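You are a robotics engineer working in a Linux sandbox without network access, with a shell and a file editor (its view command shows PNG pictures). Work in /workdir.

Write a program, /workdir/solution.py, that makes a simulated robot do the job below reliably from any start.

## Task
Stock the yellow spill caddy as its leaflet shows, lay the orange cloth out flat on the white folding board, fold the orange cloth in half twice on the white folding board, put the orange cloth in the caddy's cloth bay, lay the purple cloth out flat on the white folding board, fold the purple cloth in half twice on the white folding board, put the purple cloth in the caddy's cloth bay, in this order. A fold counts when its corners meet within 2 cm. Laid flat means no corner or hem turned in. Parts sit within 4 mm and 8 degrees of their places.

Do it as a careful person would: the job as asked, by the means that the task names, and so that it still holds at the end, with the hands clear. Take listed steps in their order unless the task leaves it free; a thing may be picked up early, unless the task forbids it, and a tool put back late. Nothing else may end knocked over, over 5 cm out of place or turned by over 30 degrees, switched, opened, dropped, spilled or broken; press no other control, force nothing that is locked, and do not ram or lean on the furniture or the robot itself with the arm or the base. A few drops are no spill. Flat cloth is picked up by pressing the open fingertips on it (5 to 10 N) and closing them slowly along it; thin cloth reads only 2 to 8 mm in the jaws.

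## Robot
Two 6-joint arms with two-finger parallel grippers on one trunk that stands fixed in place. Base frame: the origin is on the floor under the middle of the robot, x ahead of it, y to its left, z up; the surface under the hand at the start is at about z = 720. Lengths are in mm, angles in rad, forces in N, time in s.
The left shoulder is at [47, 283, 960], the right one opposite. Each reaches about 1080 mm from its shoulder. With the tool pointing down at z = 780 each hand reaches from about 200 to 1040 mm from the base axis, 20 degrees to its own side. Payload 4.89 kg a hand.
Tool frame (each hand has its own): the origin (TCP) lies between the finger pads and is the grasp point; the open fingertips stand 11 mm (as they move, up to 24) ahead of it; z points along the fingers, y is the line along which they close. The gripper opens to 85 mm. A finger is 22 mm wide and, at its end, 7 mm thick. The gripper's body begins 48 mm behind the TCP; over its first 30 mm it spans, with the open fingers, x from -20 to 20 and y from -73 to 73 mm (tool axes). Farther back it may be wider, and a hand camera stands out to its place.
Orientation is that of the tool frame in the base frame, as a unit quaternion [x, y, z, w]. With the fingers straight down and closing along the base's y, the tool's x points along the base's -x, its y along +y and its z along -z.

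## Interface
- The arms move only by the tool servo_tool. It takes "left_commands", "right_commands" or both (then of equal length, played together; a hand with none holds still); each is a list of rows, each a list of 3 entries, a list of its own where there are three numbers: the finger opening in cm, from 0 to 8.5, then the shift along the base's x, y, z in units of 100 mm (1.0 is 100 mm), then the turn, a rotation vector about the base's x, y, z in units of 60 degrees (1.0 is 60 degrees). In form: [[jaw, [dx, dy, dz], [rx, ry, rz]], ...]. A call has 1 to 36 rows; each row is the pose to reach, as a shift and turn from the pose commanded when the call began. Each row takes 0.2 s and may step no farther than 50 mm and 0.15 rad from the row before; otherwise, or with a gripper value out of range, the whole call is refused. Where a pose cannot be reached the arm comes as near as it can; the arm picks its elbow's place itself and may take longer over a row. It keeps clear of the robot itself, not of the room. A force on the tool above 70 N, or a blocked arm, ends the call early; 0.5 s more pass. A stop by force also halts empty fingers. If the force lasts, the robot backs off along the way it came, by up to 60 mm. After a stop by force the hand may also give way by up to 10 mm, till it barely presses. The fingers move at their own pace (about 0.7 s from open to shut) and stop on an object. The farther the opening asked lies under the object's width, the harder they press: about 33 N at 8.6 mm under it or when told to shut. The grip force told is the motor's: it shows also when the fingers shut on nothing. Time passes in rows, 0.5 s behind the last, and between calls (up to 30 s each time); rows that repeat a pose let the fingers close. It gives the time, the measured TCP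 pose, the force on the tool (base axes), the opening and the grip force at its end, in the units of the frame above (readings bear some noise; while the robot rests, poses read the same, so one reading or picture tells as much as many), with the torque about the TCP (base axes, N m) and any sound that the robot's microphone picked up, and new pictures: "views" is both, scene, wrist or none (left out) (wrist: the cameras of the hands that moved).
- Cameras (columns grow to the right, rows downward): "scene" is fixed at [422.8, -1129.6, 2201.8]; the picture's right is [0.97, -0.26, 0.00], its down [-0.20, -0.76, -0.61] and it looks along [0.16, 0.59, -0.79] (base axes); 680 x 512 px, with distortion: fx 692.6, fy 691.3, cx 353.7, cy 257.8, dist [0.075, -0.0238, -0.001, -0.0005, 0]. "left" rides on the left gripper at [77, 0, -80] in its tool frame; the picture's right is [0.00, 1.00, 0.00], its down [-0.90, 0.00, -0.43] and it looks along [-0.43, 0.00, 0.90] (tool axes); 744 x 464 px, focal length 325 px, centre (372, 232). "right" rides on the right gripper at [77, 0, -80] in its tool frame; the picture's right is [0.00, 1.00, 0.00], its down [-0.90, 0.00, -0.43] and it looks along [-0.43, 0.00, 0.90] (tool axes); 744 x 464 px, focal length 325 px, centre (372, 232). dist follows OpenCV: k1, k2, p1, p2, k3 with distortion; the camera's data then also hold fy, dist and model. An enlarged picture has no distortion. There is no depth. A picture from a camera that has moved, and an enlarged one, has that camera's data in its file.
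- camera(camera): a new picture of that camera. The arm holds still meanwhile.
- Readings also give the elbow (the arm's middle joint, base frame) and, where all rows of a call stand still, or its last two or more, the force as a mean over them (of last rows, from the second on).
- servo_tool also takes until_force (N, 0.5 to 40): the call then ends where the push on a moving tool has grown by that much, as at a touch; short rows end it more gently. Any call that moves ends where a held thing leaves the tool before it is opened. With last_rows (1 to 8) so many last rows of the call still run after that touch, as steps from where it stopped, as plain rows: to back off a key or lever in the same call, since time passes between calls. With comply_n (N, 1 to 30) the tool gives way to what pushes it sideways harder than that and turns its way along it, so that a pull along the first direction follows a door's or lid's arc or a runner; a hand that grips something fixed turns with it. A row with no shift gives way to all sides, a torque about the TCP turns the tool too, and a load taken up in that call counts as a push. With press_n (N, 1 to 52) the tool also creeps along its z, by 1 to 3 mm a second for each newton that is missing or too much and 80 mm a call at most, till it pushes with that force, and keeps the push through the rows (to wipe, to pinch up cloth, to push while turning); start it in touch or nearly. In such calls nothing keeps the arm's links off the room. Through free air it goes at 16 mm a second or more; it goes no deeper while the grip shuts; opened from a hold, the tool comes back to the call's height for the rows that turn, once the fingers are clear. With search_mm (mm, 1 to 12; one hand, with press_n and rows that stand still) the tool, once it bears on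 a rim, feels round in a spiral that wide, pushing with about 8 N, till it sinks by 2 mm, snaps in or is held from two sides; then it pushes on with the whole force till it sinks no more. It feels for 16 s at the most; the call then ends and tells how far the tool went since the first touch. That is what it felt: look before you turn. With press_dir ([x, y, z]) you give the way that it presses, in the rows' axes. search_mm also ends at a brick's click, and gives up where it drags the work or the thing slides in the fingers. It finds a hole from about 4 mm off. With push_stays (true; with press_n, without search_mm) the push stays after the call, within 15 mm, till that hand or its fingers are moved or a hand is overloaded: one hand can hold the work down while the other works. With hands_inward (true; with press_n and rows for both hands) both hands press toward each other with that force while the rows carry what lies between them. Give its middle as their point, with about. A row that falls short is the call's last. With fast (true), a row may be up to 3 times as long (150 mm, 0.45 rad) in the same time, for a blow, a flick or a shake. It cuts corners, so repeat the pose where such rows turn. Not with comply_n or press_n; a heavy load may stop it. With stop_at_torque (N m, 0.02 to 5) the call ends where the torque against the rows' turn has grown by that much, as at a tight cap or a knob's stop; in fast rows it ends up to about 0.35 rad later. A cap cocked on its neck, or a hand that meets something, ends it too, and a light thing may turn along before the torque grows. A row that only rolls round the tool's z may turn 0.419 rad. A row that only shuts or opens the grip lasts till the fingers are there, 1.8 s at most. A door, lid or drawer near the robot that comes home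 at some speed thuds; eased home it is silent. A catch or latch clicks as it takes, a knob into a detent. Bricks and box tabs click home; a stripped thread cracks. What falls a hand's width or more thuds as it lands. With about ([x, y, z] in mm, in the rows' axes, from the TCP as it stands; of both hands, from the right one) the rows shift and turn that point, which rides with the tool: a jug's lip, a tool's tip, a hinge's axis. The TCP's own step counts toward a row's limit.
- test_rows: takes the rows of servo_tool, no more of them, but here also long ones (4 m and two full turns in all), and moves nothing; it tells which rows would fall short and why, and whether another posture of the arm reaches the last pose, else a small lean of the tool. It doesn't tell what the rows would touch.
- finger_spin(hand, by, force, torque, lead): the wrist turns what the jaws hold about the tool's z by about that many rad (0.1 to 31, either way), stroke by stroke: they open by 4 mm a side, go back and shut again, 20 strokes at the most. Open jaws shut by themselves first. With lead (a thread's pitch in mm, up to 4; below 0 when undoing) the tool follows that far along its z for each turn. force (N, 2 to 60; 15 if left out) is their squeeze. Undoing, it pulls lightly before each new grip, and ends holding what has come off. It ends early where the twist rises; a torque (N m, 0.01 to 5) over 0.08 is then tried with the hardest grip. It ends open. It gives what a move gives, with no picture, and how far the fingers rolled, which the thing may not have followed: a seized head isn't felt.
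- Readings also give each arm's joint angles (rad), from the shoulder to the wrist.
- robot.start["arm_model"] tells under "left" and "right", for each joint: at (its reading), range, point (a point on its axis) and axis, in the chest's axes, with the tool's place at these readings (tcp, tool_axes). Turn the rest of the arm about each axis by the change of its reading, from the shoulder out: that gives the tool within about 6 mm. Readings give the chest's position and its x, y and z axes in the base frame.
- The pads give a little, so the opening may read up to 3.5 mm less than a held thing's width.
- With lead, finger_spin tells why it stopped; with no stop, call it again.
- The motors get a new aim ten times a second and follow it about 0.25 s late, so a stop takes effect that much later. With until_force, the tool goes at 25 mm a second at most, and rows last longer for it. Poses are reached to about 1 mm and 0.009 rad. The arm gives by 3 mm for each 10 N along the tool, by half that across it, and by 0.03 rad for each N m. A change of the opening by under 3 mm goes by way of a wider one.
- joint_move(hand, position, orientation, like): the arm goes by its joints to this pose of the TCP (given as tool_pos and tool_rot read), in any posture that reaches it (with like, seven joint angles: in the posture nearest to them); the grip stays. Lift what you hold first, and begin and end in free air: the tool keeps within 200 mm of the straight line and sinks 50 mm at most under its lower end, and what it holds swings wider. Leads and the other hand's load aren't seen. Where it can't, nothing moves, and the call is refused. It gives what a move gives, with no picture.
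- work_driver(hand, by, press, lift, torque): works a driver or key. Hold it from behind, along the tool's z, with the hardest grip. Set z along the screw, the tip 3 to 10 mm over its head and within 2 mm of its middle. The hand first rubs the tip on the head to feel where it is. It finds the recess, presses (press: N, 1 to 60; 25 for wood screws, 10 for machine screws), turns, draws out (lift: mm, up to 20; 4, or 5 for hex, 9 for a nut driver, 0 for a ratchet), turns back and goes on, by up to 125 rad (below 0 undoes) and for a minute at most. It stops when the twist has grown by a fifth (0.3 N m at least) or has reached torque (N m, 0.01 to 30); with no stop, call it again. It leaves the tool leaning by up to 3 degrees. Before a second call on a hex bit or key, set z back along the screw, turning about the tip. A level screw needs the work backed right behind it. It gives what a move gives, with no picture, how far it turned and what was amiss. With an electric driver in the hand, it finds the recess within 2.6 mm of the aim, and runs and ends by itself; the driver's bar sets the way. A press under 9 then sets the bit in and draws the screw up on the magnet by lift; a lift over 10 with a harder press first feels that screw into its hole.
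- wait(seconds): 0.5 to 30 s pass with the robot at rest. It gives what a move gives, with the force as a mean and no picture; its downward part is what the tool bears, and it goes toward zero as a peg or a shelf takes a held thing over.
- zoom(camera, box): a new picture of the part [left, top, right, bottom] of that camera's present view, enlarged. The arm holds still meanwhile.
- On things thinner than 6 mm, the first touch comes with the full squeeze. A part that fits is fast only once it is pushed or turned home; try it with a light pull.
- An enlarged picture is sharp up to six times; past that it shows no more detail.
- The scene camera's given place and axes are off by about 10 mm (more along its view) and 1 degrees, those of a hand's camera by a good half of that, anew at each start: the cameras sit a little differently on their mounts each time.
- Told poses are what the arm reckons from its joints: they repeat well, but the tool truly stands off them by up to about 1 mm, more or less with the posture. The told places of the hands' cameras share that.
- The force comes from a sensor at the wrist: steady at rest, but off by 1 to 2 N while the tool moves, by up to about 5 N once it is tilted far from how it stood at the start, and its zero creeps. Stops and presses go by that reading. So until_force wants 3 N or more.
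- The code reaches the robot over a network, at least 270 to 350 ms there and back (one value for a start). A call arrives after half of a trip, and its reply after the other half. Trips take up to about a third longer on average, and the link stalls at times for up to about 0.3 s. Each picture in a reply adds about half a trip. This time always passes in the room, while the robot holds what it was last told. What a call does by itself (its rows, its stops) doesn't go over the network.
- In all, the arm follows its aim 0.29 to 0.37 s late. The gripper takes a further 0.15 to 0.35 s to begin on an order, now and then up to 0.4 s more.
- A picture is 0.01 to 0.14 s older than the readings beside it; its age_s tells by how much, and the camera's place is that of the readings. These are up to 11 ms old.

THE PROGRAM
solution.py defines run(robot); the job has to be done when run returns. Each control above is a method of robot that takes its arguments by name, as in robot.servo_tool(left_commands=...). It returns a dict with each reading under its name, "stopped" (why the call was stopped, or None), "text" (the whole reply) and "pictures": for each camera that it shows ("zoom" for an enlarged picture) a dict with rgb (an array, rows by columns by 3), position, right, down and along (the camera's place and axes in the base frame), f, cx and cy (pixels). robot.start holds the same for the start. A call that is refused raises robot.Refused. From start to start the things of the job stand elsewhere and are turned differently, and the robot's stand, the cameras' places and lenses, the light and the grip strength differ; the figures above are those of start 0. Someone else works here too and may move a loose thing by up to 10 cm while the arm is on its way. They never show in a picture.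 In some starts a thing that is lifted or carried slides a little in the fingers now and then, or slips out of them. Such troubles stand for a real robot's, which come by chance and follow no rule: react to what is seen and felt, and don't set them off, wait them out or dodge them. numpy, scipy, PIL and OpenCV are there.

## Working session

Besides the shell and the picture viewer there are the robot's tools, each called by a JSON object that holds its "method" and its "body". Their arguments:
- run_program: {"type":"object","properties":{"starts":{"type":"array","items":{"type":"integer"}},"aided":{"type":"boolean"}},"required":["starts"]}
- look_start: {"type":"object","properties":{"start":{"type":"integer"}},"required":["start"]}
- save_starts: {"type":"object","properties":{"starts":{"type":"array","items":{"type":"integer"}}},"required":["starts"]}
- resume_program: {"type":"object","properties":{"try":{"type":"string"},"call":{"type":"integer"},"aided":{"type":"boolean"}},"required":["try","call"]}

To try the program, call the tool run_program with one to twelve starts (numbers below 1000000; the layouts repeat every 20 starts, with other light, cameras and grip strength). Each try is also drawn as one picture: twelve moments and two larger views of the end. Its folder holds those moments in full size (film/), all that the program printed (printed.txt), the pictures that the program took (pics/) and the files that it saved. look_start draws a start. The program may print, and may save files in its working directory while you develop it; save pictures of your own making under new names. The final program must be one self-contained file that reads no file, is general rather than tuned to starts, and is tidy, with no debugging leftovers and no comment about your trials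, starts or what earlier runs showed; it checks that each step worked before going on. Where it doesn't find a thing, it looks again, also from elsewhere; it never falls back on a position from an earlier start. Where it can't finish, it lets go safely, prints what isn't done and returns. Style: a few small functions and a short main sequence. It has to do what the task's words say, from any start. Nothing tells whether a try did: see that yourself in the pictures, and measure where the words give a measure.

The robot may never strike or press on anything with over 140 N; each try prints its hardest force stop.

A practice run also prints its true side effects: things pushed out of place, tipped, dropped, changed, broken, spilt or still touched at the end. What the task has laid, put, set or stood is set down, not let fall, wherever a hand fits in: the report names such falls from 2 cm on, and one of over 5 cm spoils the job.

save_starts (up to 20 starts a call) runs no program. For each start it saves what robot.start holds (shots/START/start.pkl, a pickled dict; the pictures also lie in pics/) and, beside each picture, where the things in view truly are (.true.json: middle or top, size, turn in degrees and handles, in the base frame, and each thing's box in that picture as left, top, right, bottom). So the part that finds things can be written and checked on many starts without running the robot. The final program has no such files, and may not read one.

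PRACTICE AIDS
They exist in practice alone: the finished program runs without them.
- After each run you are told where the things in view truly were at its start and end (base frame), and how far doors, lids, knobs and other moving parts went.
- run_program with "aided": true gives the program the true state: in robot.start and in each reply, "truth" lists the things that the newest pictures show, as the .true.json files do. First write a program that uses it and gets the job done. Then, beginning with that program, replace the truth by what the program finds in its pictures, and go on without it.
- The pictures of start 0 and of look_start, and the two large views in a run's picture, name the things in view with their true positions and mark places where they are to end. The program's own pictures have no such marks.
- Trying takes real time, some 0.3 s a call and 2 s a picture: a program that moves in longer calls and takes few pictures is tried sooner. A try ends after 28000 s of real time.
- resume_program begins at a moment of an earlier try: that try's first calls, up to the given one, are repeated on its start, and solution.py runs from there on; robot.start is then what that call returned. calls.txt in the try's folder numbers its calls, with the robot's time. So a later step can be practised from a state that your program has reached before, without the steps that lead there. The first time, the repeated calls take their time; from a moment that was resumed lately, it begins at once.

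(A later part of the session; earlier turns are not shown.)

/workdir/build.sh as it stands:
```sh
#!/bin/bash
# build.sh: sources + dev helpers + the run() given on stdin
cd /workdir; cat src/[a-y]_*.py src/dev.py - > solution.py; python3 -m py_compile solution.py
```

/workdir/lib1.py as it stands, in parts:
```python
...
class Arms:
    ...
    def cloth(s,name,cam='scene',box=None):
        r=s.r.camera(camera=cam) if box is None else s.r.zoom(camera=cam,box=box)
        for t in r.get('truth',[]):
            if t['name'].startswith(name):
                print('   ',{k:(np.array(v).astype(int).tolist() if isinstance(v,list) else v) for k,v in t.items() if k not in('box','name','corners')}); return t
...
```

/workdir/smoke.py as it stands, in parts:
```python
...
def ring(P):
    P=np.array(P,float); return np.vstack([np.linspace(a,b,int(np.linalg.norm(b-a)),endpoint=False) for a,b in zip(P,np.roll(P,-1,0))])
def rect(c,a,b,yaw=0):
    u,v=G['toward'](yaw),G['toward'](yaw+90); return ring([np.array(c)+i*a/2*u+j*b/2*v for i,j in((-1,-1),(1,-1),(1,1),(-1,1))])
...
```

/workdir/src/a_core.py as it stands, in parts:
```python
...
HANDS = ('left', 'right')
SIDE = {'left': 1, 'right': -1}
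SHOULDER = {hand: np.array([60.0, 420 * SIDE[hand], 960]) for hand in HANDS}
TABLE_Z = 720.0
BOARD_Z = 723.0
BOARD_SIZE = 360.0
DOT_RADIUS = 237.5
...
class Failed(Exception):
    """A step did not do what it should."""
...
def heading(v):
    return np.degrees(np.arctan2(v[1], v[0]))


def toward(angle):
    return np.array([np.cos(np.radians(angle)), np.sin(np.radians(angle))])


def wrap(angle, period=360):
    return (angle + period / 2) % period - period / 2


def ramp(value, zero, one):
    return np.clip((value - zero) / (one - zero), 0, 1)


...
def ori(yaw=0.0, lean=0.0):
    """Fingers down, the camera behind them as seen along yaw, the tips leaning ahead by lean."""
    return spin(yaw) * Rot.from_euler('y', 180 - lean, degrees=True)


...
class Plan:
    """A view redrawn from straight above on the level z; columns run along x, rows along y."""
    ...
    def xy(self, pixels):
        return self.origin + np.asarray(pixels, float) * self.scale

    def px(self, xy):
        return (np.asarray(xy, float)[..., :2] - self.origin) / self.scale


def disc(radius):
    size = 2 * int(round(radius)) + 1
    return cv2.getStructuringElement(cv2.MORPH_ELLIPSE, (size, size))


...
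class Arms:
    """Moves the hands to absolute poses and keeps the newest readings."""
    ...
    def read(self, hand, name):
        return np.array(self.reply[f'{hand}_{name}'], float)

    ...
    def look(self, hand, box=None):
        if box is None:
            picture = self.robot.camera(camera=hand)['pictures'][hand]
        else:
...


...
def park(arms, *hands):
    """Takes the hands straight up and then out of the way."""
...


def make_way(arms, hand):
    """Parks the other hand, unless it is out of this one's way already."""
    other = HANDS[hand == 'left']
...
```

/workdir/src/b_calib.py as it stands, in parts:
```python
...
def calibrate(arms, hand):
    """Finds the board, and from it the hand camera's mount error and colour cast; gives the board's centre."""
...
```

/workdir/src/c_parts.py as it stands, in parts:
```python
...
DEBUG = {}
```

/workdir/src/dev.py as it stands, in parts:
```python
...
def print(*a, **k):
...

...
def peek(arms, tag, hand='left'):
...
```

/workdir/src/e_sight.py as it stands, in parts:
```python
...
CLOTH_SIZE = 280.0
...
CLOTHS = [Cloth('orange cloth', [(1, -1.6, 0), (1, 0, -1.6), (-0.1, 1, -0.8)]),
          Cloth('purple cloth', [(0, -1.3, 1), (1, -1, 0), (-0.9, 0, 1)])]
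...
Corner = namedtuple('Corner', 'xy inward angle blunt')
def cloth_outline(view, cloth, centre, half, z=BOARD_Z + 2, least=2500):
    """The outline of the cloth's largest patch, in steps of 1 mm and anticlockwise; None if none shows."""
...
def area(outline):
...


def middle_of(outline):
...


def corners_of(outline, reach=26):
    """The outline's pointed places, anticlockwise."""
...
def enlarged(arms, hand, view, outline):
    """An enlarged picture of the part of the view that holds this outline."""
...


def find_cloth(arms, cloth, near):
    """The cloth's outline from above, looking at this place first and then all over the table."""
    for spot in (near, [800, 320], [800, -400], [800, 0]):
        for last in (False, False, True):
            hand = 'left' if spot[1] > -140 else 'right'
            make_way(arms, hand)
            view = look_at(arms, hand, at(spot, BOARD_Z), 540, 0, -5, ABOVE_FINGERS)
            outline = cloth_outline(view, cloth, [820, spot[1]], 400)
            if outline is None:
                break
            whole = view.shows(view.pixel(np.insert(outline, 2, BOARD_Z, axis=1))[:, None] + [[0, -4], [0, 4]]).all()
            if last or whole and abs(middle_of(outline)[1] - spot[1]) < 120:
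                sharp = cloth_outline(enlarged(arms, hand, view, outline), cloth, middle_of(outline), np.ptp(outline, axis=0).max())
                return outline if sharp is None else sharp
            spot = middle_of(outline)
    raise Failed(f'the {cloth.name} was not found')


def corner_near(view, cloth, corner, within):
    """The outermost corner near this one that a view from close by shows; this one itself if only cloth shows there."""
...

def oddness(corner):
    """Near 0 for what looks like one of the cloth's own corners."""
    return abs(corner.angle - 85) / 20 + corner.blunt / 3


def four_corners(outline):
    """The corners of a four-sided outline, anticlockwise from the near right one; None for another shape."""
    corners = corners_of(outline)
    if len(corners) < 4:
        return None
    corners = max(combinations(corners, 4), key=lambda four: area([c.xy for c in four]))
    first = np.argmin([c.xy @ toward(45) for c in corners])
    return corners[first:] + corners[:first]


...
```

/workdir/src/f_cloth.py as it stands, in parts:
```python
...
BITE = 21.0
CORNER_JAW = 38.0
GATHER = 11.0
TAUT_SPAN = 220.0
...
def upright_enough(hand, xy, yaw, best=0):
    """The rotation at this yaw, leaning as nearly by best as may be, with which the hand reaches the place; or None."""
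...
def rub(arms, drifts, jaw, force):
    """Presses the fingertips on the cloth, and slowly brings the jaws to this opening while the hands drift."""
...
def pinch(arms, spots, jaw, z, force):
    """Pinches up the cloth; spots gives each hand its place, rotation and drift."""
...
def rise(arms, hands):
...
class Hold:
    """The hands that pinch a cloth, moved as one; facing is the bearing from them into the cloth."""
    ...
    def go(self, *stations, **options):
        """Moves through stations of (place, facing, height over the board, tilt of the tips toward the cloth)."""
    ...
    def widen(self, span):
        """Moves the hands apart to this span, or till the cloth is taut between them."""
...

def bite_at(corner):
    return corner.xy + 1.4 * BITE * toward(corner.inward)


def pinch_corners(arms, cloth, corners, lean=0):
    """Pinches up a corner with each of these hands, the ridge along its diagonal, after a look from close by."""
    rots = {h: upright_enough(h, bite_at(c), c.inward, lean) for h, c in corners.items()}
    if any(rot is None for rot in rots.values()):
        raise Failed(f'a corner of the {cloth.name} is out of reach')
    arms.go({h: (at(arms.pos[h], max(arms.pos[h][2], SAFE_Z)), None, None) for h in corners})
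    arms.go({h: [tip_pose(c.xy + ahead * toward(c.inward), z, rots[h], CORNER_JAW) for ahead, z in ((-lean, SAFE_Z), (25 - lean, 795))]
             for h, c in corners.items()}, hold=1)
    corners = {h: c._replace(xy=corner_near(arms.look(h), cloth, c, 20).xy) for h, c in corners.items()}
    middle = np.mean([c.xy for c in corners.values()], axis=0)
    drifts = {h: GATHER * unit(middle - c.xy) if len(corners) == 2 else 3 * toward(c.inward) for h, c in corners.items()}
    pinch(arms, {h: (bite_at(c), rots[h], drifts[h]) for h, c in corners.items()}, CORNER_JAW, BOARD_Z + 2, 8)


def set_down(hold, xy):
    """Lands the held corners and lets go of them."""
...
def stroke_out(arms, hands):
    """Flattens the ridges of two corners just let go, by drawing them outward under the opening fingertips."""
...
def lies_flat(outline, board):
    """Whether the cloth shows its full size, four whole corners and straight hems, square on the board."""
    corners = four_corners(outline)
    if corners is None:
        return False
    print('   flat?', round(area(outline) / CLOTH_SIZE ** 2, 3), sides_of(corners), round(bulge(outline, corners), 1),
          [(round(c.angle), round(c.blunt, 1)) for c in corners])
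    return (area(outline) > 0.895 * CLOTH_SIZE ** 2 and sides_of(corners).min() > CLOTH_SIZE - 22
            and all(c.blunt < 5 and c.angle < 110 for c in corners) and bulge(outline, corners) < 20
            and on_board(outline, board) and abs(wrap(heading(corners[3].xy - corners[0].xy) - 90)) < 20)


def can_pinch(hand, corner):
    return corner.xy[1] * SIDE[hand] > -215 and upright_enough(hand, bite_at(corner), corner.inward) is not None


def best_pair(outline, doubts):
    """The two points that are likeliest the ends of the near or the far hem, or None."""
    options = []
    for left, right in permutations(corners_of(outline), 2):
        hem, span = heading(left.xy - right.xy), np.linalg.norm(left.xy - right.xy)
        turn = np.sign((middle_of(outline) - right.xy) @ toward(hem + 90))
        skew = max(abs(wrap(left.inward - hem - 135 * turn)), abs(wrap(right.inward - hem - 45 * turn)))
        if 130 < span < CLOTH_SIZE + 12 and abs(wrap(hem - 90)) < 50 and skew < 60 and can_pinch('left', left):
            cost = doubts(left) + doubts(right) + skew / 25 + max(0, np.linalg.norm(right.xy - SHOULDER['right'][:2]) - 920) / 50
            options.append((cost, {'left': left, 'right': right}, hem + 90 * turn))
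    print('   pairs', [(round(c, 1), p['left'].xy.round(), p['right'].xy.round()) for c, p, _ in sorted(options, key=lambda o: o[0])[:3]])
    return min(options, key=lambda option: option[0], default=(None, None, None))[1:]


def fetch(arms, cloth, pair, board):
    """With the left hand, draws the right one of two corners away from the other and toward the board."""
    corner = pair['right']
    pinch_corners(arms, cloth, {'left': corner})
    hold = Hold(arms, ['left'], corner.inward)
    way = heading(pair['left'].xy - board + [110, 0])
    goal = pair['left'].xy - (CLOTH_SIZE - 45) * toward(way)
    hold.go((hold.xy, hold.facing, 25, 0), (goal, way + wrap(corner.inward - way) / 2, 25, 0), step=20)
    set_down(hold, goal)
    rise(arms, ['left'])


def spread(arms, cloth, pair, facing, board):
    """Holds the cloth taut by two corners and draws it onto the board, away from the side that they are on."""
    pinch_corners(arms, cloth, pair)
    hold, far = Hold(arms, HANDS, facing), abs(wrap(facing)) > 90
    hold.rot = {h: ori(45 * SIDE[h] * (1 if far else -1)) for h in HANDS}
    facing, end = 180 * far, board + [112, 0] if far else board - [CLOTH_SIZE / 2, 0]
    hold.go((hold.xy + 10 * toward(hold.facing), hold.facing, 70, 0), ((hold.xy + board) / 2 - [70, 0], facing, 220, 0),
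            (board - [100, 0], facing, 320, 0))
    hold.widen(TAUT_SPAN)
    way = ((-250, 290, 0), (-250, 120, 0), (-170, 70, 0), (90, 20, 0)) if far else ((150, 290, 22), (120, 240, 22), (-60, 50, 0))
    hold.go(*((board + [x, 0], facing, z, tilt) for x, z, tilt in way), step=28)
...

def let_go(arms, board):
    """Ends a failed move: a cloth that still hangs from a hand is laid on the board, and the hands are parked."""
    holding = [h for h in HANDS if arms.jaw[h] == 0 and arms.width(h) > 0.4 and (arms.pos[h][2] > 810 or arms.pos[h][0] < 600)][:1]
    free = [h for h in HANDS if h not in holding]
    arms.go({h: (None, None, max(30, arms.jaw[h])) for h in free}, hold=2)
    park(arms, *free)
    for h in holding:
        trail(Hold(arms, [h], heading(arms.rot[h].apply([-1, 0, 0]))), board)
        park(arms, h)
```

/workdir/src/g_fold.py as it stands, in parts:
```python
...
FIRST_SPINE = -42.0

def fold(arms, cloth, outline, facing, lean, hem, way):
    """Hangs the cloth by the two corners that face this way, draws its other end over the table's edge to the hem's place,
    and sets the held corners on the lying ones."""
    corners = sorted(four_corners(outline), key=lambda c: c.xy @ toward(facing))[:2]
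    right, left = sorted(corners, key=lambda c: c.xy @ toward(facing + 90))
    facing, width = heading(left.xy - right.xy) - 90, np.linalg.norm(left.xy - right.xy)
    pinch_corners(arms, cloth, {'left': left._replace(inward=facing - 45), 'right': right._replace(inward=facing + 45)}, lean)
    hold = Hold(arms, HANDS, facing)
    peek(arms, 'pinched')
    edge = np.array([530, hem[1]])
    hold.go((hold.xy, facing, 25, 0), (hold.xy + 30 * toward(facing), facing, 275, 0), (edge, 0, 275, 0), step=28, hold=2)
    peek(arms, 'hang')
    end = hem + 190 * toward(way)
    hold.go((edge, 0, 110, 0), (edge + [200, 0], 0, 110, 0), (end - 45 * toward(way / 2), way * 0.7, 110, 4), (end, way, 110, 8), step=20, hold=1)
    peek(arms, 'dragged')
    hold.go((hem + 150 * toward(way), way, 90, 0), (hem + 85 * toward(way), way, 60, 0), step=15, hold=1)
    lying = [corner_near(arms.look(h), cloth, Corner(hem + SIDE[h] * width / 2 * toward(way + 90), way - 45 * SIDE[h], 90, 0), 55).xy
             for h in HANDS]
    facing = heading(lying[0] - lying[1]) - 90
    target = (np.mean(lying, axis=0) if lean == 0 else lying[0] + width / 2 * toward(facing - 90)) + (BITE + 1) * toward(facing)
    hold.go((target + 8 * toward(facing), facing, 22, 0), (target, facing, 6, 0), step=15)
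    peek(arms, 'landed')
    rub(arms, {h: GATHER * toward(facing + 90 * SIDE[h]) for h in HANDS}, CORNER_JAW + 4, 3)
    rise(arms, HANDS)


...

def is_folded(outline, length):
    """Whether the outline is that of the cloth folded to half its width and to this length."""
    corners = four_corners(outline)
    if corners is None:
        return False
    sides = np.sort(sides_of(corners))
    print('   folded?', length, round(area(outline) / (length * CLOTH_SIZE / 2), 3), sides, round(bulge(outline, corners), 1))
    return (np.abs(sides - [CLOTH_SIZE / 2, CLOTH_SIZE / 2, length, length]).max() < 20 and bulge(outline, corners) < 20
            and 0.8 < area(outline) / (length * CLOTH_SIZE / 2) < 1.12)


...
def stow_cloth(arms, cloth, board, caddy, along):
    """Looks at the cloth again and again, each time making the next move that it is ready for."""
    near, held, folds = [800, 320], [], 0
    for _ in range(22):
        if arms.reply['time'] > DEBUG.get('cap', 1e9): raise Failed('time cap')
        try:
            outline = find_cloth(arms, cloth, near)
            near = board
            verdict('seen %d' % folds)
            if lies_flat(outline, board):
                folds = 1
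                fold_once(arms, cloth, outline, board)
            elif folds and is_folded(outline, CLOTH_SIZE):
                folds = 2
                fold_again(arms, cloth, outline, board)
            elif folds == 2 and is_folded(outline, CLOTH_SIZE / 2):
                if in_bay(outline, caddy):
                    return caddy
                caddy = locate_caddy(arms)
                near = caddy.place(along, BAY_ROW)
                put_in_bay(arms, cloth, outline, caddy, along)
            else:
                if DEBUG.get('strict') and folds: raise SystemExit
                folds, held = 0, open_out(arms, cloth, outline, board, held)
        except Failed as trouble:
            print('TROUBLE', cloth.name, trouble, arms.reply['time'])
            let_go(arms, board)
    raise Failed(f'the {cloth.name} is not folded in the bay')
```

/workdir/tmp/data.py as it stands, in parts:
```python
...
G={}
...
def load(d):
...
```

View /workdir/tmp/m.png

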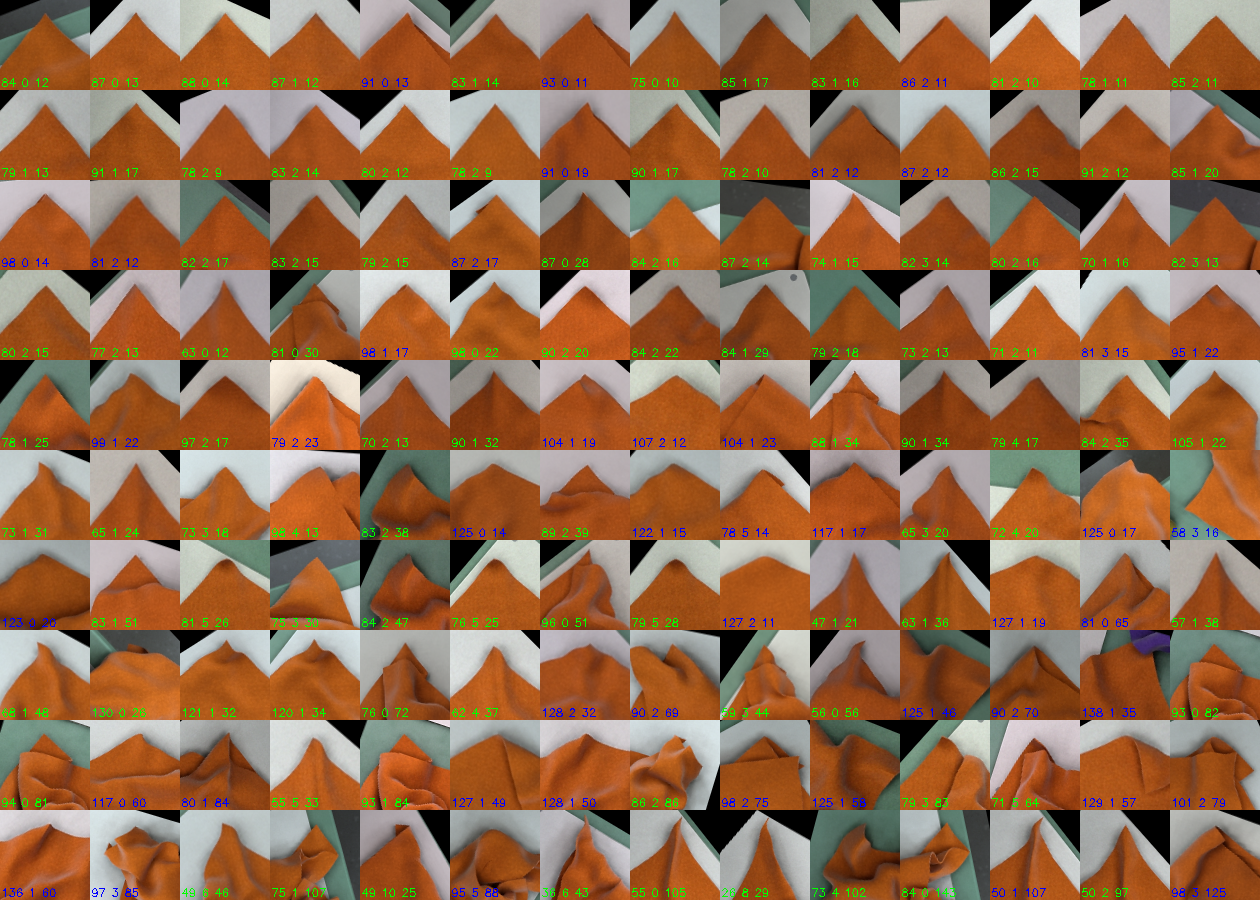

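```bash
cd /workdir; cp -r src old/src_0230; python3 - <<'E'
import re
p='src/e_sight.py'; s=open(p).read()
s=s.replace('''    """The cloth's outline from above, looking at this place first and then all over the table."""''','''    """A view of the cloth from above and its outline, looking at this place first and then all over the table."""''')
s=s.replace('''                sharp = cloth_outline(enlarged(arms, hand, view, outline), cloth, middle_of(outline), np.ptp(outline, axis=0).max())
                return outline if sharp is None else sharp
''','''                closer = enlarged(arms, hand, view, outline)
                sharp = cloth_outline(closer, cloth, middle_of(outline), np.ptp(outline, axis=0).max())
                return (view, outline) if sharp is None else (closer, sharp)
''')
a=s.index('def oddness'); b=s.index('def four_corners')
s=s[:a]+'''def doubt(view, outline, corner):
    """Under 1 for one of the cloth's own corners lying free; more if it is wide, blunt or crossed by a fold."""
    plan = Plan(view, corner.xy + 30 * toward(corner.inward), 40, BOARD_Z + 2)
    shade = cv2.GaussianBlur(np.log(plan.rgb.max(axis=2) + 0.03), (0, 0), 1.2)
    inside = cv2.fillPoly(np.zeros(shade.shape, np.uint8), [np.int32(plan.px(outline))], 1)
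    inside = cv2.erode(inside, disc(5)) * np.pad(disc(28), (12, 11))
    slope = np.abs(np.dstack(np.gradient(shade)[::-1]) @ toward(corner.inward))
    crease = np.percentile(slope[inside > 0], 95) if inside.sum() > 50 else 0.1
    return (max(corner.angle - 90, 0) / 15 + max(70 - corner.angle, 0) / 40
            + corner.blunt / 3.5 * ramp(corner.angle, 45, 80) + crease / 0.022)


'''+s[b:]
open(p,'w').write(s)

p='src/f_cloth.py'; s=open(p).read()
s=s.replace("all(c.blunt < 5 and c.angle < 110 for c in corners)","all(c.blunt < 6.5 and c.angle < 110 for c in corners)")
a=s.index('def can_pinch'); b=s.index('def let_go')
s=s[:a]+'''def can_pinch(hand, corner):
    return (corner.xy[1] * SIDE[hand] > -215 and bite_at(corner)[0] > TABLE_EDGE + 12
            and upright_enough(hand, bite_at(corner), corner.inward) is not None)


def best_pair(outline, rated):
    """Of these (doubt, corner), the two that are likeliest the ends of the far or the near hem, and the way they face."""
    options = []
    for (left_doubt, left), (right_doubt, right) in permutations(rated, 2):
        hem, span = heading(left.xy - right.xy), np.linalg.norm(left.xy - right.xy)
        turn = np.sign((middle_of(outline) - right.xy) @ toward(hem + 90))
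        skew = max(abs(wrap(left.inward - hem - 135 * turn)), abs(wrap(right.inward - hem - 45 * turn)))
        if (185 < span < CLOTH_SIZE + 12 and abs(wrap(hem - 90)) < 50 and skew < 60
                and can_pinch('left', left) and can_pinch('right', right)):
            options.append((left_doubt + right_doubt + skew / 40 - 0.5 * turn, {'left': left, 'right': right}, hem + 90 * turn))
    print('   pairs', [(round(c, 1), p['left'].xy.round(), p['right'].xy.round()) for c, p, _ in sorted(options, key=lambda o: o[0])[:3]])
    return min(options, key=lambda option: option[0], default=(None, None, None))[1:]


def spread(arms, cloth, pair, facing, board):
    """Holds the cloth taut by two corners and draws it onto the board: far corners over the table's edge, near ones toward it."""
    pinch_corners(arms, cloth, pair)
    hold, far = Hold(arms, HANDS, facing), abs(wrap(facing)) > 90
    print('   SPREAD', 'far' if far else 'near')
    hold.rot = {h: ori(45 * SIDE[h] * (1 if far else -1)) for h in HANDS}
    facing = 180 * far
    hold.go((hold.xy + 10 * toward(hold.facing), hold.facing, 70, 0), ((hold.xy + board) / 2 - [70, 0], facing, 220, 0),
            (board - [100, 0], facing, 320, 0))
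    hold.widen(TAUT_SPAN)
    way = (((-250, 290, 0), (-250, 120, 0), (-170, 70, 0), (90, 20, 0)) if far else
           ((170, 295, 25), (160, 265, 25), (50, 225, 18), (-115, 50, 0)))
    hold.go(*((board + [x, 0], facing, z, tilt) for x, z, tilt in way), step=28)
    set_down(hold, board + [112 if far else -170, 0])
    stroke_out(arms, HANDS)


def trail(hold, board):
    """Lays a cloth that one hand holds across the board, and lets go."""
    tilt = -22 if 'left' in hold.rot else -10
    hold.go((hold.xy, hold.facing, max(250, hold.height), 0), (board + [-60, 170], 100, 370, 0), (board + [-20, -60], 100, 70, tilt), step=30)
    set_down(hold, board + [0, -150])
    rise(hold.arms, list(hold.rot))


def drag(arms, cloth, rated, board):
    """Hangs the cloth by the likeliest of these (doubt, corner), so that its folds fall out, and trails it over the board."""
    options = [(doubted + 2 * (np.linalg.norm(corner.xy - board + [0, 170]) < 40) - SIDE[hand] * corner.xy[1] / 1000, hand, corner)
               for (doubted, corner), hand in product(rated, HANDS) if can_pinch(hand, corner)]
    if not options:
        raise Failed(f'no corner of the {cloth.name} can be reached')
    _, hand, corner = min(options, key=lambda option: option[0])
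    print('   DRAG', hand, corner)
    make_way(arms, hand)
    pinch_corners(arms, cloth, {hand: corner})
    trail(Hold(arms, [hand], corner.inward), board)


def open_out(arms, cloth, view, outline, board, trailed):
    """Makes one move toward laying the cloth flat on the board; tells whether that move left it trailed."""
    rng = np.random.default_rng(int(arms.reply['time']))
    rated = [(doubt(view, outline, corner) + rng.uniform(0, 0.5), corner) for corner in corners_of(outline)]
    print('   rated', round(area(outline) / CLOTH_SIZE ** 2, 2), [(round(d, 1), c.xy.round()) for d, c in rated])
    nearly_flat = area(outline) > 0.8 * CLOTH_SIZE ** 2
    pair, facing = best_pair(outline, [r for r in rated if nearly_flat or trailed and r[0] < 3])
    if pair is None:
        drag(arms, cloth, rated, board)
    else:
        spread(arms, cloth, pair, facing, board)
    return pair is None


'''+s[b:]
open(p,'w').write(s)

p='src/a_core.py'; s=open(p).read()
s=s.replace("TABLE_Z = 720.0\n","TABLE_Z = 720.0\nTABLE_EDGE = 575.0\n"); open(p,'w').write(s)

p='src/g_fold.py'; s=open(p).read()
a=s.index('def fold('); b=s.index('def is_folded')
s=s[:a]+'''def lay_lower_half(hold, cloth, pivot, width, way):
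    """Draws the hanging cloth's end over the table's edge till its right corner is at the pivot, and swings it about that to face this way.

    Comes back over that end and gives its left and right corner, or None if they do not lie free."""
    def station(turn, ahead, height):
        return pivot + width / 2 * toward(turn + 90) + ahead * toward(turn), turn, height, 0

    edge = np.array([TABLE_EDGE - 45, pivot[1] + width / 2])
    hold.go((hold.xy, hold.facing, max(hold.height, 25), 0), (hold.xy + 30 * toward(hold.facing), hold.facing, 275, 0),
            (edge, 0, 275, 0), step=28, hold=2)
    peek(hold.arms, 'hang')
    hold.go((edge, 0, 110, 0), *(station(share * way, 170 + 20 * share, 110) for share in (0, 0.5, 1)), step=20, hold=1)
    peek(hold.arms, 'dragged')
    hold.go(station(way, 150, 90), station(way, 85, 60), step=15, hold=1)
    places = [Corner(pivot + side * toward(way + 90), way + turn, 90, 0) for side, turn in ((width, -45), (0, 45))]
    lying = [corner_near(hold.arms.look(h), cloth, place, 70) for h, place in zip(HANDS, places)]
    whole = all(c is not place and c.angle < 112 and c.blunt < 7 for c, place in zip(lying, places))
    print('   lying', whole, round(np.linalg.norm(lying[0].xy - lying[1].xy) - width))
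    return [c.xy for c in lying] if whole and abs(np.linalg.norm(lying[0].xy - lying[1].xy) - width) < 18 else None


def fold(arms, cloth, outline, facing, lean, pivot, way):
    """Hangs the cloth by the two corners that face this way, lays its other end down, and sets the held corners on the lying ones."""
    corners = sorted(four_corners(outline), key=lambda c: c.xy @ toward(facing))[:2]
    right, left = sorted(corners, key=lambda c: c.xy @ toward(facing + 90))
    facing, width = heading(left.xy - right.xy) - 90, np.linalg.norm(left.xy - right.xy)
    pinch_corners(arms, cloth, {'left': left._replace(inward=facing - 45), 'right': right._replace(inward=facing + 45)}, lean)
    hold = Hold(arms, HANDS, facing)
    peek(arms, 'pinched')
    for _ in range(3):
        lying = lay_lower_half(hold, cloth, pivot, width, way)
        if lying is not None:
            break
    else:
        raise Failed(f'the end of the {cloth.name} does not lie flat')
    facing = heading(lying[0] - lying[1]) - 90
    target = (np.mean(lying, axis=0) if lean == 0 else lying[0] + width / 2 * toward(facing - 90)) + (BITE + 1) * toward(facing)
    hold.go((target + 8 * toward(facing), facing, 22, 0), (target, facing, 6, 0), step=15)
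    peek(arms, 'landed')
    rub(arms, {h: GATHER * toward(facing + 90 * SIDE[h]) for h in HANDS}, CORNER_JAW + 4, 3)
    print('   FOLDED', lean, round(facing), lying)
    rise(arms, HANDS)


def fold_once(arms, cloth, outline, board):
    """Leaves the strip aslant, so that both hands can reach its end."""
    fold(arms, cloth, outline, 0, 0, board - [160, 40], FIRST_SPINE)


def fold_again(arms, cloth, outline, board):
    fold(arms, cloth, outline, FIRST_SPINE + 90, 30, board - [90, 100], 0)


'''+s[b:]
s=s.replace("near, held, folds = [800, 320], [], 0","near, trailed, folds = [800, 320], False, 0")
s=s.replace("            outline = find_cloth(arms, cloth, near)","            view, outline = find_cloth(arms, cloth, near)")
s=s.replace("folds, held = 0, open_out(arms, cloth, outline, board, held)","folds, trailed = 0, open_out(arms, cloth, view, outline, board, trailed)")
s=s.replace("elif folds == 2 and is_folded(outline, CLOTH_SIZE / 2):","elif folds == 2 and is_folded(outline, CLOTH_SIZE / 2) and not DEBUG.get('again'):")
s=s.replace("for _ in range(22):","for _ in range(40):")
open(p,'w').write(s)
E
cat > tmp/clothonly.py <<'E'

def run(robot):
    arms = Arms(robot); DEBUG.update(cap=420, again=True, cloth='orange cloth')
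    try:
        park(arms, *HANDS)
        board = np.mean([calibrate(arms, hand) for hand in HANDS], axis=0)
        print('CAL', board, arms.mount, arms.gain)
        stow_cloth(arms, CLOTHS[0], board, None, 78)
    except (Failed, robot.Refused) as trouble:
        print('ended', trouble)
E
cat > tmp/script.py <<'E'
kite=ring([[785,-140],[880,110],[750,240],[660,90]])
seq=[rect([704,321],150,160),kite,ring([[785,-140],[800,110],[750,240],[660,90]]),rect([720,28],275,275),rect([790,28],275,275),rect([765,45],138,277,-42),rect([745,0],138,138)]
def fc(arms,*a):
    if not seq: G['DEBUG']['cap']=0; raise G['Failed']('end')
    return None,seq.pop(0)
G['find_cloth']=fc
G['corner_near']=lambda view,cloth,c,w: c._replace()
G['doubt']=lambda v,o,c: max(c.angle-100,0)/15
G['calibrate']=lambda *a: np.array([785.,30])
G['stock_caddy']=G['locate_caddy']=lambda *a: G['Caddy'](np.array([891.,-396]),-2.)
E
./build.sh < tmp/clothonly.py && python3 smoke.py; grep -v "moved\|press\|rubbed" tmp/log.txt | cut -c1-150
cat > tmp/feat2.py <<'E'
import sys; sys.path.insert(0,'/workdir/tmp')
from data import *
import builtins
globals().update(G)
for d in sorted(glob.glob('/workdir/runs/053_start*')):
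    for s in load(d)[:2]:
        o=cloth_outline(s['view'],s['cloth'],s['true'].mean(0)[:2],300)
        builtins.print(d[-2:],[(np.int32(c.xy).tolist(),round(float(doubt(s['view'],o,c)),1)) for c in corners_of(o) if doubt(s['view'],o,c)<5])
E
python3 tmp/feat2.py | head -12
```

```text
TROUBLE orange cloth end 272.3
smoke ok 278 [('left', 'go', 'lay_lower_half', 'stretch', (850, 50, 800)), ('left', 'go', 'lay_lower_half', 'stretch', (850, 50, 850)), ('left', 'go', 'lay_lower_half', 'stretch', (900, 50, 850)), ('left', 'go', 'lay_lower_half', 'stretch', (900, 100, 850)), ('left', 'go', 'trail', 'roll', (700, 200, 1050)), ('left', 'go', 'trail', 'roll', (750, 100, 1000)), ('right', 'park', 'make_way', 'stretch', (850, -100, 800)), ('right', 'park', 'make_way', 'stretch', (850, -100, 850)), ('right', 'pinch_corners', 'fold', 'stretch', (850, -100, 800)), ('right', 'pinch_corners', 'fold', 'stretch', (850, -100, 850)), ('right', 'rise', 'stroke_out', 'stretch', (900, -100, 750)), ('right', 'rise', 'stroke_out', 'stretch', (900, -100, 800))]
CAL [785.  30.] {'left': ([0., 0., 0., 0., 0., 0.]), 'right': ([0., 0., 0., 0., 0., 0.])} {'left': ([1., 1., 1.]), 'right': ([1., 1., 1.])}
   flat? 0.30 [150. 160. 150. 160.] 0.0 [(90, (0.0)), (90, (0.0)), (90, (0.0)), (90, (0.0))]
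   rated 0.31 [(0.1, ([629., 241.])), (0.1, ([779., 241.])), (0.4, ([779., 401.])), (0.0, ([629., 401.]))]
   pairs []
   DRAG left Corner(xy=([629., 401.]), inward=(-45.0), angle=(90.0), blunt=(0.0))
   pinched t=14.1 l [652 378 755] F[0 0 0] w2.4 g30; 
   flat? 0.53 [267.4 183.8 174.9 261.8] 0.0 [(49, (0.0)), (114, (0.0)), (76, (0.0)), (121, (0.0))]
   rated 0.54 [(0.1, ([ 785., -140.])), ((1.2), ([880., 110.])), (0.0, ([750., 240.])), ((1.7), ([660.,  90.]))]
   pairs [((1.3), ([880., 110.]), ([ 785., -140.])), ((2.8), ([660.,  90.]), ([ 785., -140.]))]
   pinched t=49.9 l [847  94 755] F[0 0 0] w2.4 g30; r [ 787 -101  755] F[0 0 0] w2.4 g30; 
   SPREAD far
   rated 0.34 [(0.1, ([ 785., -140.])), (0.3, ([750., 240.])), ((1.7), ([660.,  90.]))]
   pairs []
   DRAG left Corner(xy=([750., 240.]), inward=(-94.96), angle=(52.00), blunt=(3.06e-13))
   pinched t=88.9 l [747 208 755] F[0 0 0] w2.4 g30; 
   flat? 0.96 [275. 275. 275. 275.] 0.0 [(90, (0.0)), (90, (0.0)), (90, (0.0)), (90, (0.0))]
   rated 0.96 [(0.1, ([ 582., -110.])), (0.4, ([ 858., -110.])), (0.5, ([858., 166.])), (0.5, ([582., 166.]))]
   pairs [((0.4), ([858., 166.]), ([ 858., -110.])), ((1.1), ([582., 166.]), ([ 582., -110.]))]
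   pinched t=134.4 l [837 134 755] F[0 0 0] w2.4 g30; r [837 -78 755] F[0 0 0] w2.4 g30; 
   SPREAD far
   flat? 0.96 [275. 275. 275. 275.] 0.0 [(90, (0.0)), (90, (0.0)), (90, (0.0)), (90, (0.0))]
   pinched t=168.3 l [673 134 755] F[0 0 0] w2.4 g30; r [673 -78 755] F[0 0 0] w2.4 g30; 
   peek pinched
   peek hang
   peek dragged
   lying True 0
   peek landed
   FOLDED 0 -42 [([809. , 194.4]), ([625., -10.])]
   flat? 0.48 [138. 277. 138. 277.] 0.0 [(90, (0.0)), (90, (0.0)), (90, (0.0)), (90, (0.0))]
   folded? 280.0 0.97 [138. 138. 277. 277.] 0.0
   pinched t=206.7 l [647 -18 757] F[0 0 0] w2.4 g30; r [714 -79 757] F[0 0 0] w2.4 g30; 
   peek pinched
   peek hang
   peek dragged
   lying True 0
   peek landed
   FOLDED 30 0 [([695.,  68.]), ([695., -70.])]
   flat? 0.24 [138. 138. 138. 138.] 0.0 [(90, (0.0)), (90, (0.0)), (90, (0.0)), (90, (0.0))]
   folded? 280.0 0.48 [138. 138. 138. 138.] 0.0
   folded? 140.0 0.97 [138. 138. 138. 138.] 0.0
   rated 0.24 [(0.4, ([676., -69.])), (0.5, ([814., -69.])), (0.0, ([814.,  69.])), (0.2, ([676.,  69.]))]
   pairs []
   DRAG left Corner(xy=([814.,  69.]), inward=(-135.0), angle=(90.0), blunt=(0.0))
   pinched t=246.3 l [791  46 755] F[0 0 0] w2.4 g30; 
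TROUBLE orange cloth end 272.3
ended time cap
21 [([650, 232], 3.8), ([622, 398], 3.4)]
21 [([654, 139], 1.7), ([761, 136], 1.2), ([798, 330], 3.8), ([792, 386], 2.2), ([580, 394], 1.1)]
22 [([650, 233], 3.7), ([621, 399], 3.3)]
22 [([763, 134], 1.0), ([774, 391], 2.8), ([561, 341], 1.3), ([651, 139], 2.0)]
23 [([650, 232], 4.0), ([621, 397], 3.4)]
23 [([773, 136], 0.9), ([801, 328], 3.4), ([793, 387], 2.0), ([593, 390], 1.3), ([637, 139], 1.7)]
25 [([649, 232], 3.7), ([622, 398], 3.3)]
25 [([765, 139], 1.1), ([756, 396], 4.3), ([561, 336], 1.3), ([647, 143], 2.1)]
26 [([649, 232], 3.6), ([621, 397], 3.3)]
26 [([654, 144], 3.3), ([802, 382], 1.3), ([578, 384], 1.1)]
27 [([651, 232], 3.9), ([622, 397], 3.4)]
27 [([770, 135], 1.3), ([798, 331], 3.9), ([786, 387], 2.4), ([587, 392], 1.1), ([636, 135], 2.4)]
```

```bash
cd /workdir; python3 - <<'E'
import cv2,glob,numpy as np,json,sys
sys.path.insert(0,'tmp')
from data import *
s=load('runs/053_start21')[0]
P=G['Plan'](s['view'],[704,321],130,725,0.4)
im=np.ascontiguousarray((P.rgb[...,::-1].clip(0,1)*255).astype(np.uint8))
for i,c in enumerate(s['true']): cv2.putText(im,str(i),tuple(np.int32(P.px(c))),0,0.6,(255,255,0),2)
# purple from a plain picture
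f=sorted(glob.glob('runs/053_start21/pics/16*_left.png'))[-1] if 0 else 'runs/053_start21/pics/163_left.png'
p=json.load(open(f[:-4]+'.json')); p['rgb']=cv2.imread(f)[...,::-1].copy()
v=G['View'](p,np.array([ 0.6,  0.5,  8.2,  0. , -0.1,  0.2]),s['view'].gain)
P=G['Plan'](v,[925,321],130,725,0.4)
im2=np.ascontiguousarray((P.rgb[...,::-1].clip(0,1)**0.7*255).astype(np.uint8))
for i,c in enumerate([[958, 425], [866, 414], [864, 229], [1009, 255]]): cv2.putText(im2,str(i),tuple(np.int32(P.px(c))),0,0.6,(255,255,0),2)
cv2.imwrite('tmp/m.png',np.hstack([im,im2]))
E
```

```text
(no output)
```

View /workdir/tmp/m.png

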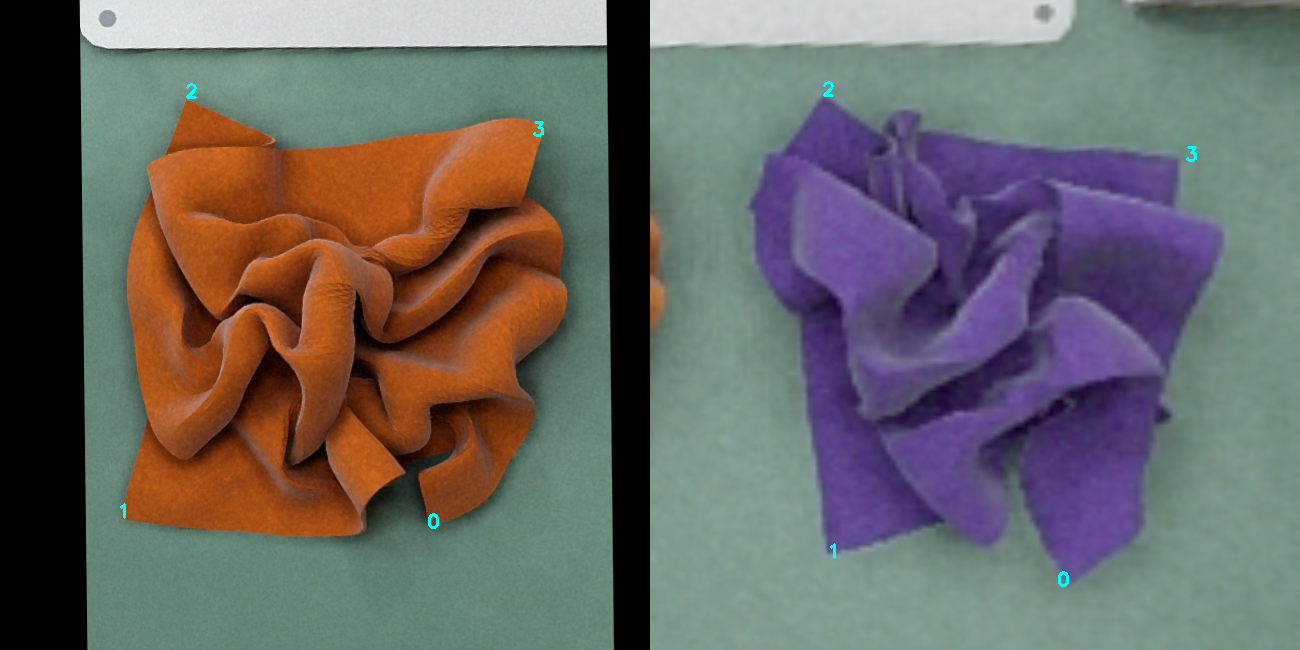

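```bash
cd /workdir; python3 - <<'E'
p='src/e_sight.py'; s=open(p).read()
s=s.replace('''    inside = cv2.erode(inside, disc(5)) * np.pad(disc(28), (12, 11))
    slope = np.abs(np.dstack(np.gradient(shade)[::-1]) @ toward(corner.inward))
    crease = np.percentile(slope[inside > 0], 95) if inside.sum() > 50 else 0.1
''','''    depth = np.linalg.norm(plan.xy(np.indices(shade.shape).T) - corner.xy, axis=2)
    slope = np.abs(np.dstack(np.gradient(shade)[::-1]) @ toward(corner.inward))
    crease = np.sort(slope * cv2.erode(inside, disc(5)) * ramp(depth, 58, 22), axis=None)[-40]
''')
open(p,'w').write(s)
p='src/f_cloth.py'; s=open(p).read()
s=s.replace('''def bite_at(corner):
    return corner.xy + 1.4 * BITE * toward(corner.inward)''','''def bite_at(corner, size=1.0):
    return corner.xy + 1.4 * size * BITE * toward(corner.inward)''')
s=s.replace("def pinch_corners(arms, cloth, corners, lean=0):","def pinch_corners(arms, cloth, corners, lean=0, size=1.0):")
s=s.replace("pinch(arms, {h: (bite_at(c), rots[h], drifts[h]) for h, c in corners.items()}, CORNER_JAW, BOARD_Z + 2, 8)","pinch(arms, {h: (bite_at(c, size), rots[h], drifts[h]) for h, c in corners.items()}, size * CORNER_JAW, BOARD_Z + 2, 8)")
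s=s.replace("    pinch_corners(arms, cloth, {hand: corner})\n","    pinch_corners(arms, cloth, {hand: corner}, size=0.78)\n")
s=s.replace("hold.go((hold.xy, hold.facing, max(250, hold.height), 0), (board + [-60, 170], 100, 370, 0), (board + [-20, -60], 100, 70, tilt), step=30)",
"""hold.go((hold.xy, hold.facing, max(250, hold.height), 0), ((hold.xy + board + [-60, 170]) / 2, wrap(hold.facing) / 2 + 50, 330, 0),
            (board + [-60, 170], 100, 370, 0), (board + [-20, -60], 100, 70, tilt), step=30)""")
open(p,'w').write(s)
p='src/g_fold.py'; s=open(p).read()
s=s.replace("+ ahead * toward(turn), turn, height, 0","+ ahead * toward(turn), turn, height, abs(turn) * max(ahead - 100, 0) / 400")
open(p,'w').write(s)
E
./build.sh < tmp/clothonly.py && python3 smoke.py; python3 tmp/feat2.py | head -8
```

```text
TROUBLE orange cloth end 247.90000000000003
smoke ok 254 [('left', 'go', 'lay_lower_half', 'stretch', (900, 0, 850)), ('right', 'go', 'trail', 'stretch', (650, 100, 1100)), ('right', 'go', 'trail', 'stretch', (700, 50, 1050)), ('right', 'go', 'trail', 'stretch', (750, 0, 1050)), ('right', 'park', 'make_way', 'stretch', (850, -100, 800)), ('right', 'park', 'make_way', 'stretch', (850, -100, 850)), ('right', 'pinch_corners', 'fold', 'stretch', (850, -100, 800)), ('right', 'pinch_corners', 'fold', 'stretch', (850, -100, 850)), ('right', 'rise', 'stroke_out', 'stretch', (900, -100, 750)), ('right', 'rise', 'stroke_out', 'stretch', (900, -100, 800))]
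21 [([650, 232], 3.6), ([622, 398], 2.8)]
21 [([654, 139], 0.8), ([761, 136], 1.1), ([798, 330], 3.6), ([792, 386], 1.8), ([580, 394], 1.0)]
22 [([650, 233], 3.5), ([791, 239], 3.9), ([621, 399], 3.0)]
22 [([763, 134], 0.9), ([774, 391], 1.9), ([561, 341], 1.3), ([651, 139], 1.2)]
23 [([650, 232], 3.5), ([788, 237], 4.5), ([621, 397], 2.8)]
23 [([773, 136], 0.8), ([801, 328], 3.4), ([793, 387], 1.5), ([593, 390], 1.3), ([637, 139], 1.4)]
25 [([649, 232], 3.4), ([790, 237], 4.0), ([622, 398], 3.0)]
25 [([765, 139], 1.1), ([756, 396], 3.4), ([561, 336], 1.2), ([647, 143], 1.7)]
```

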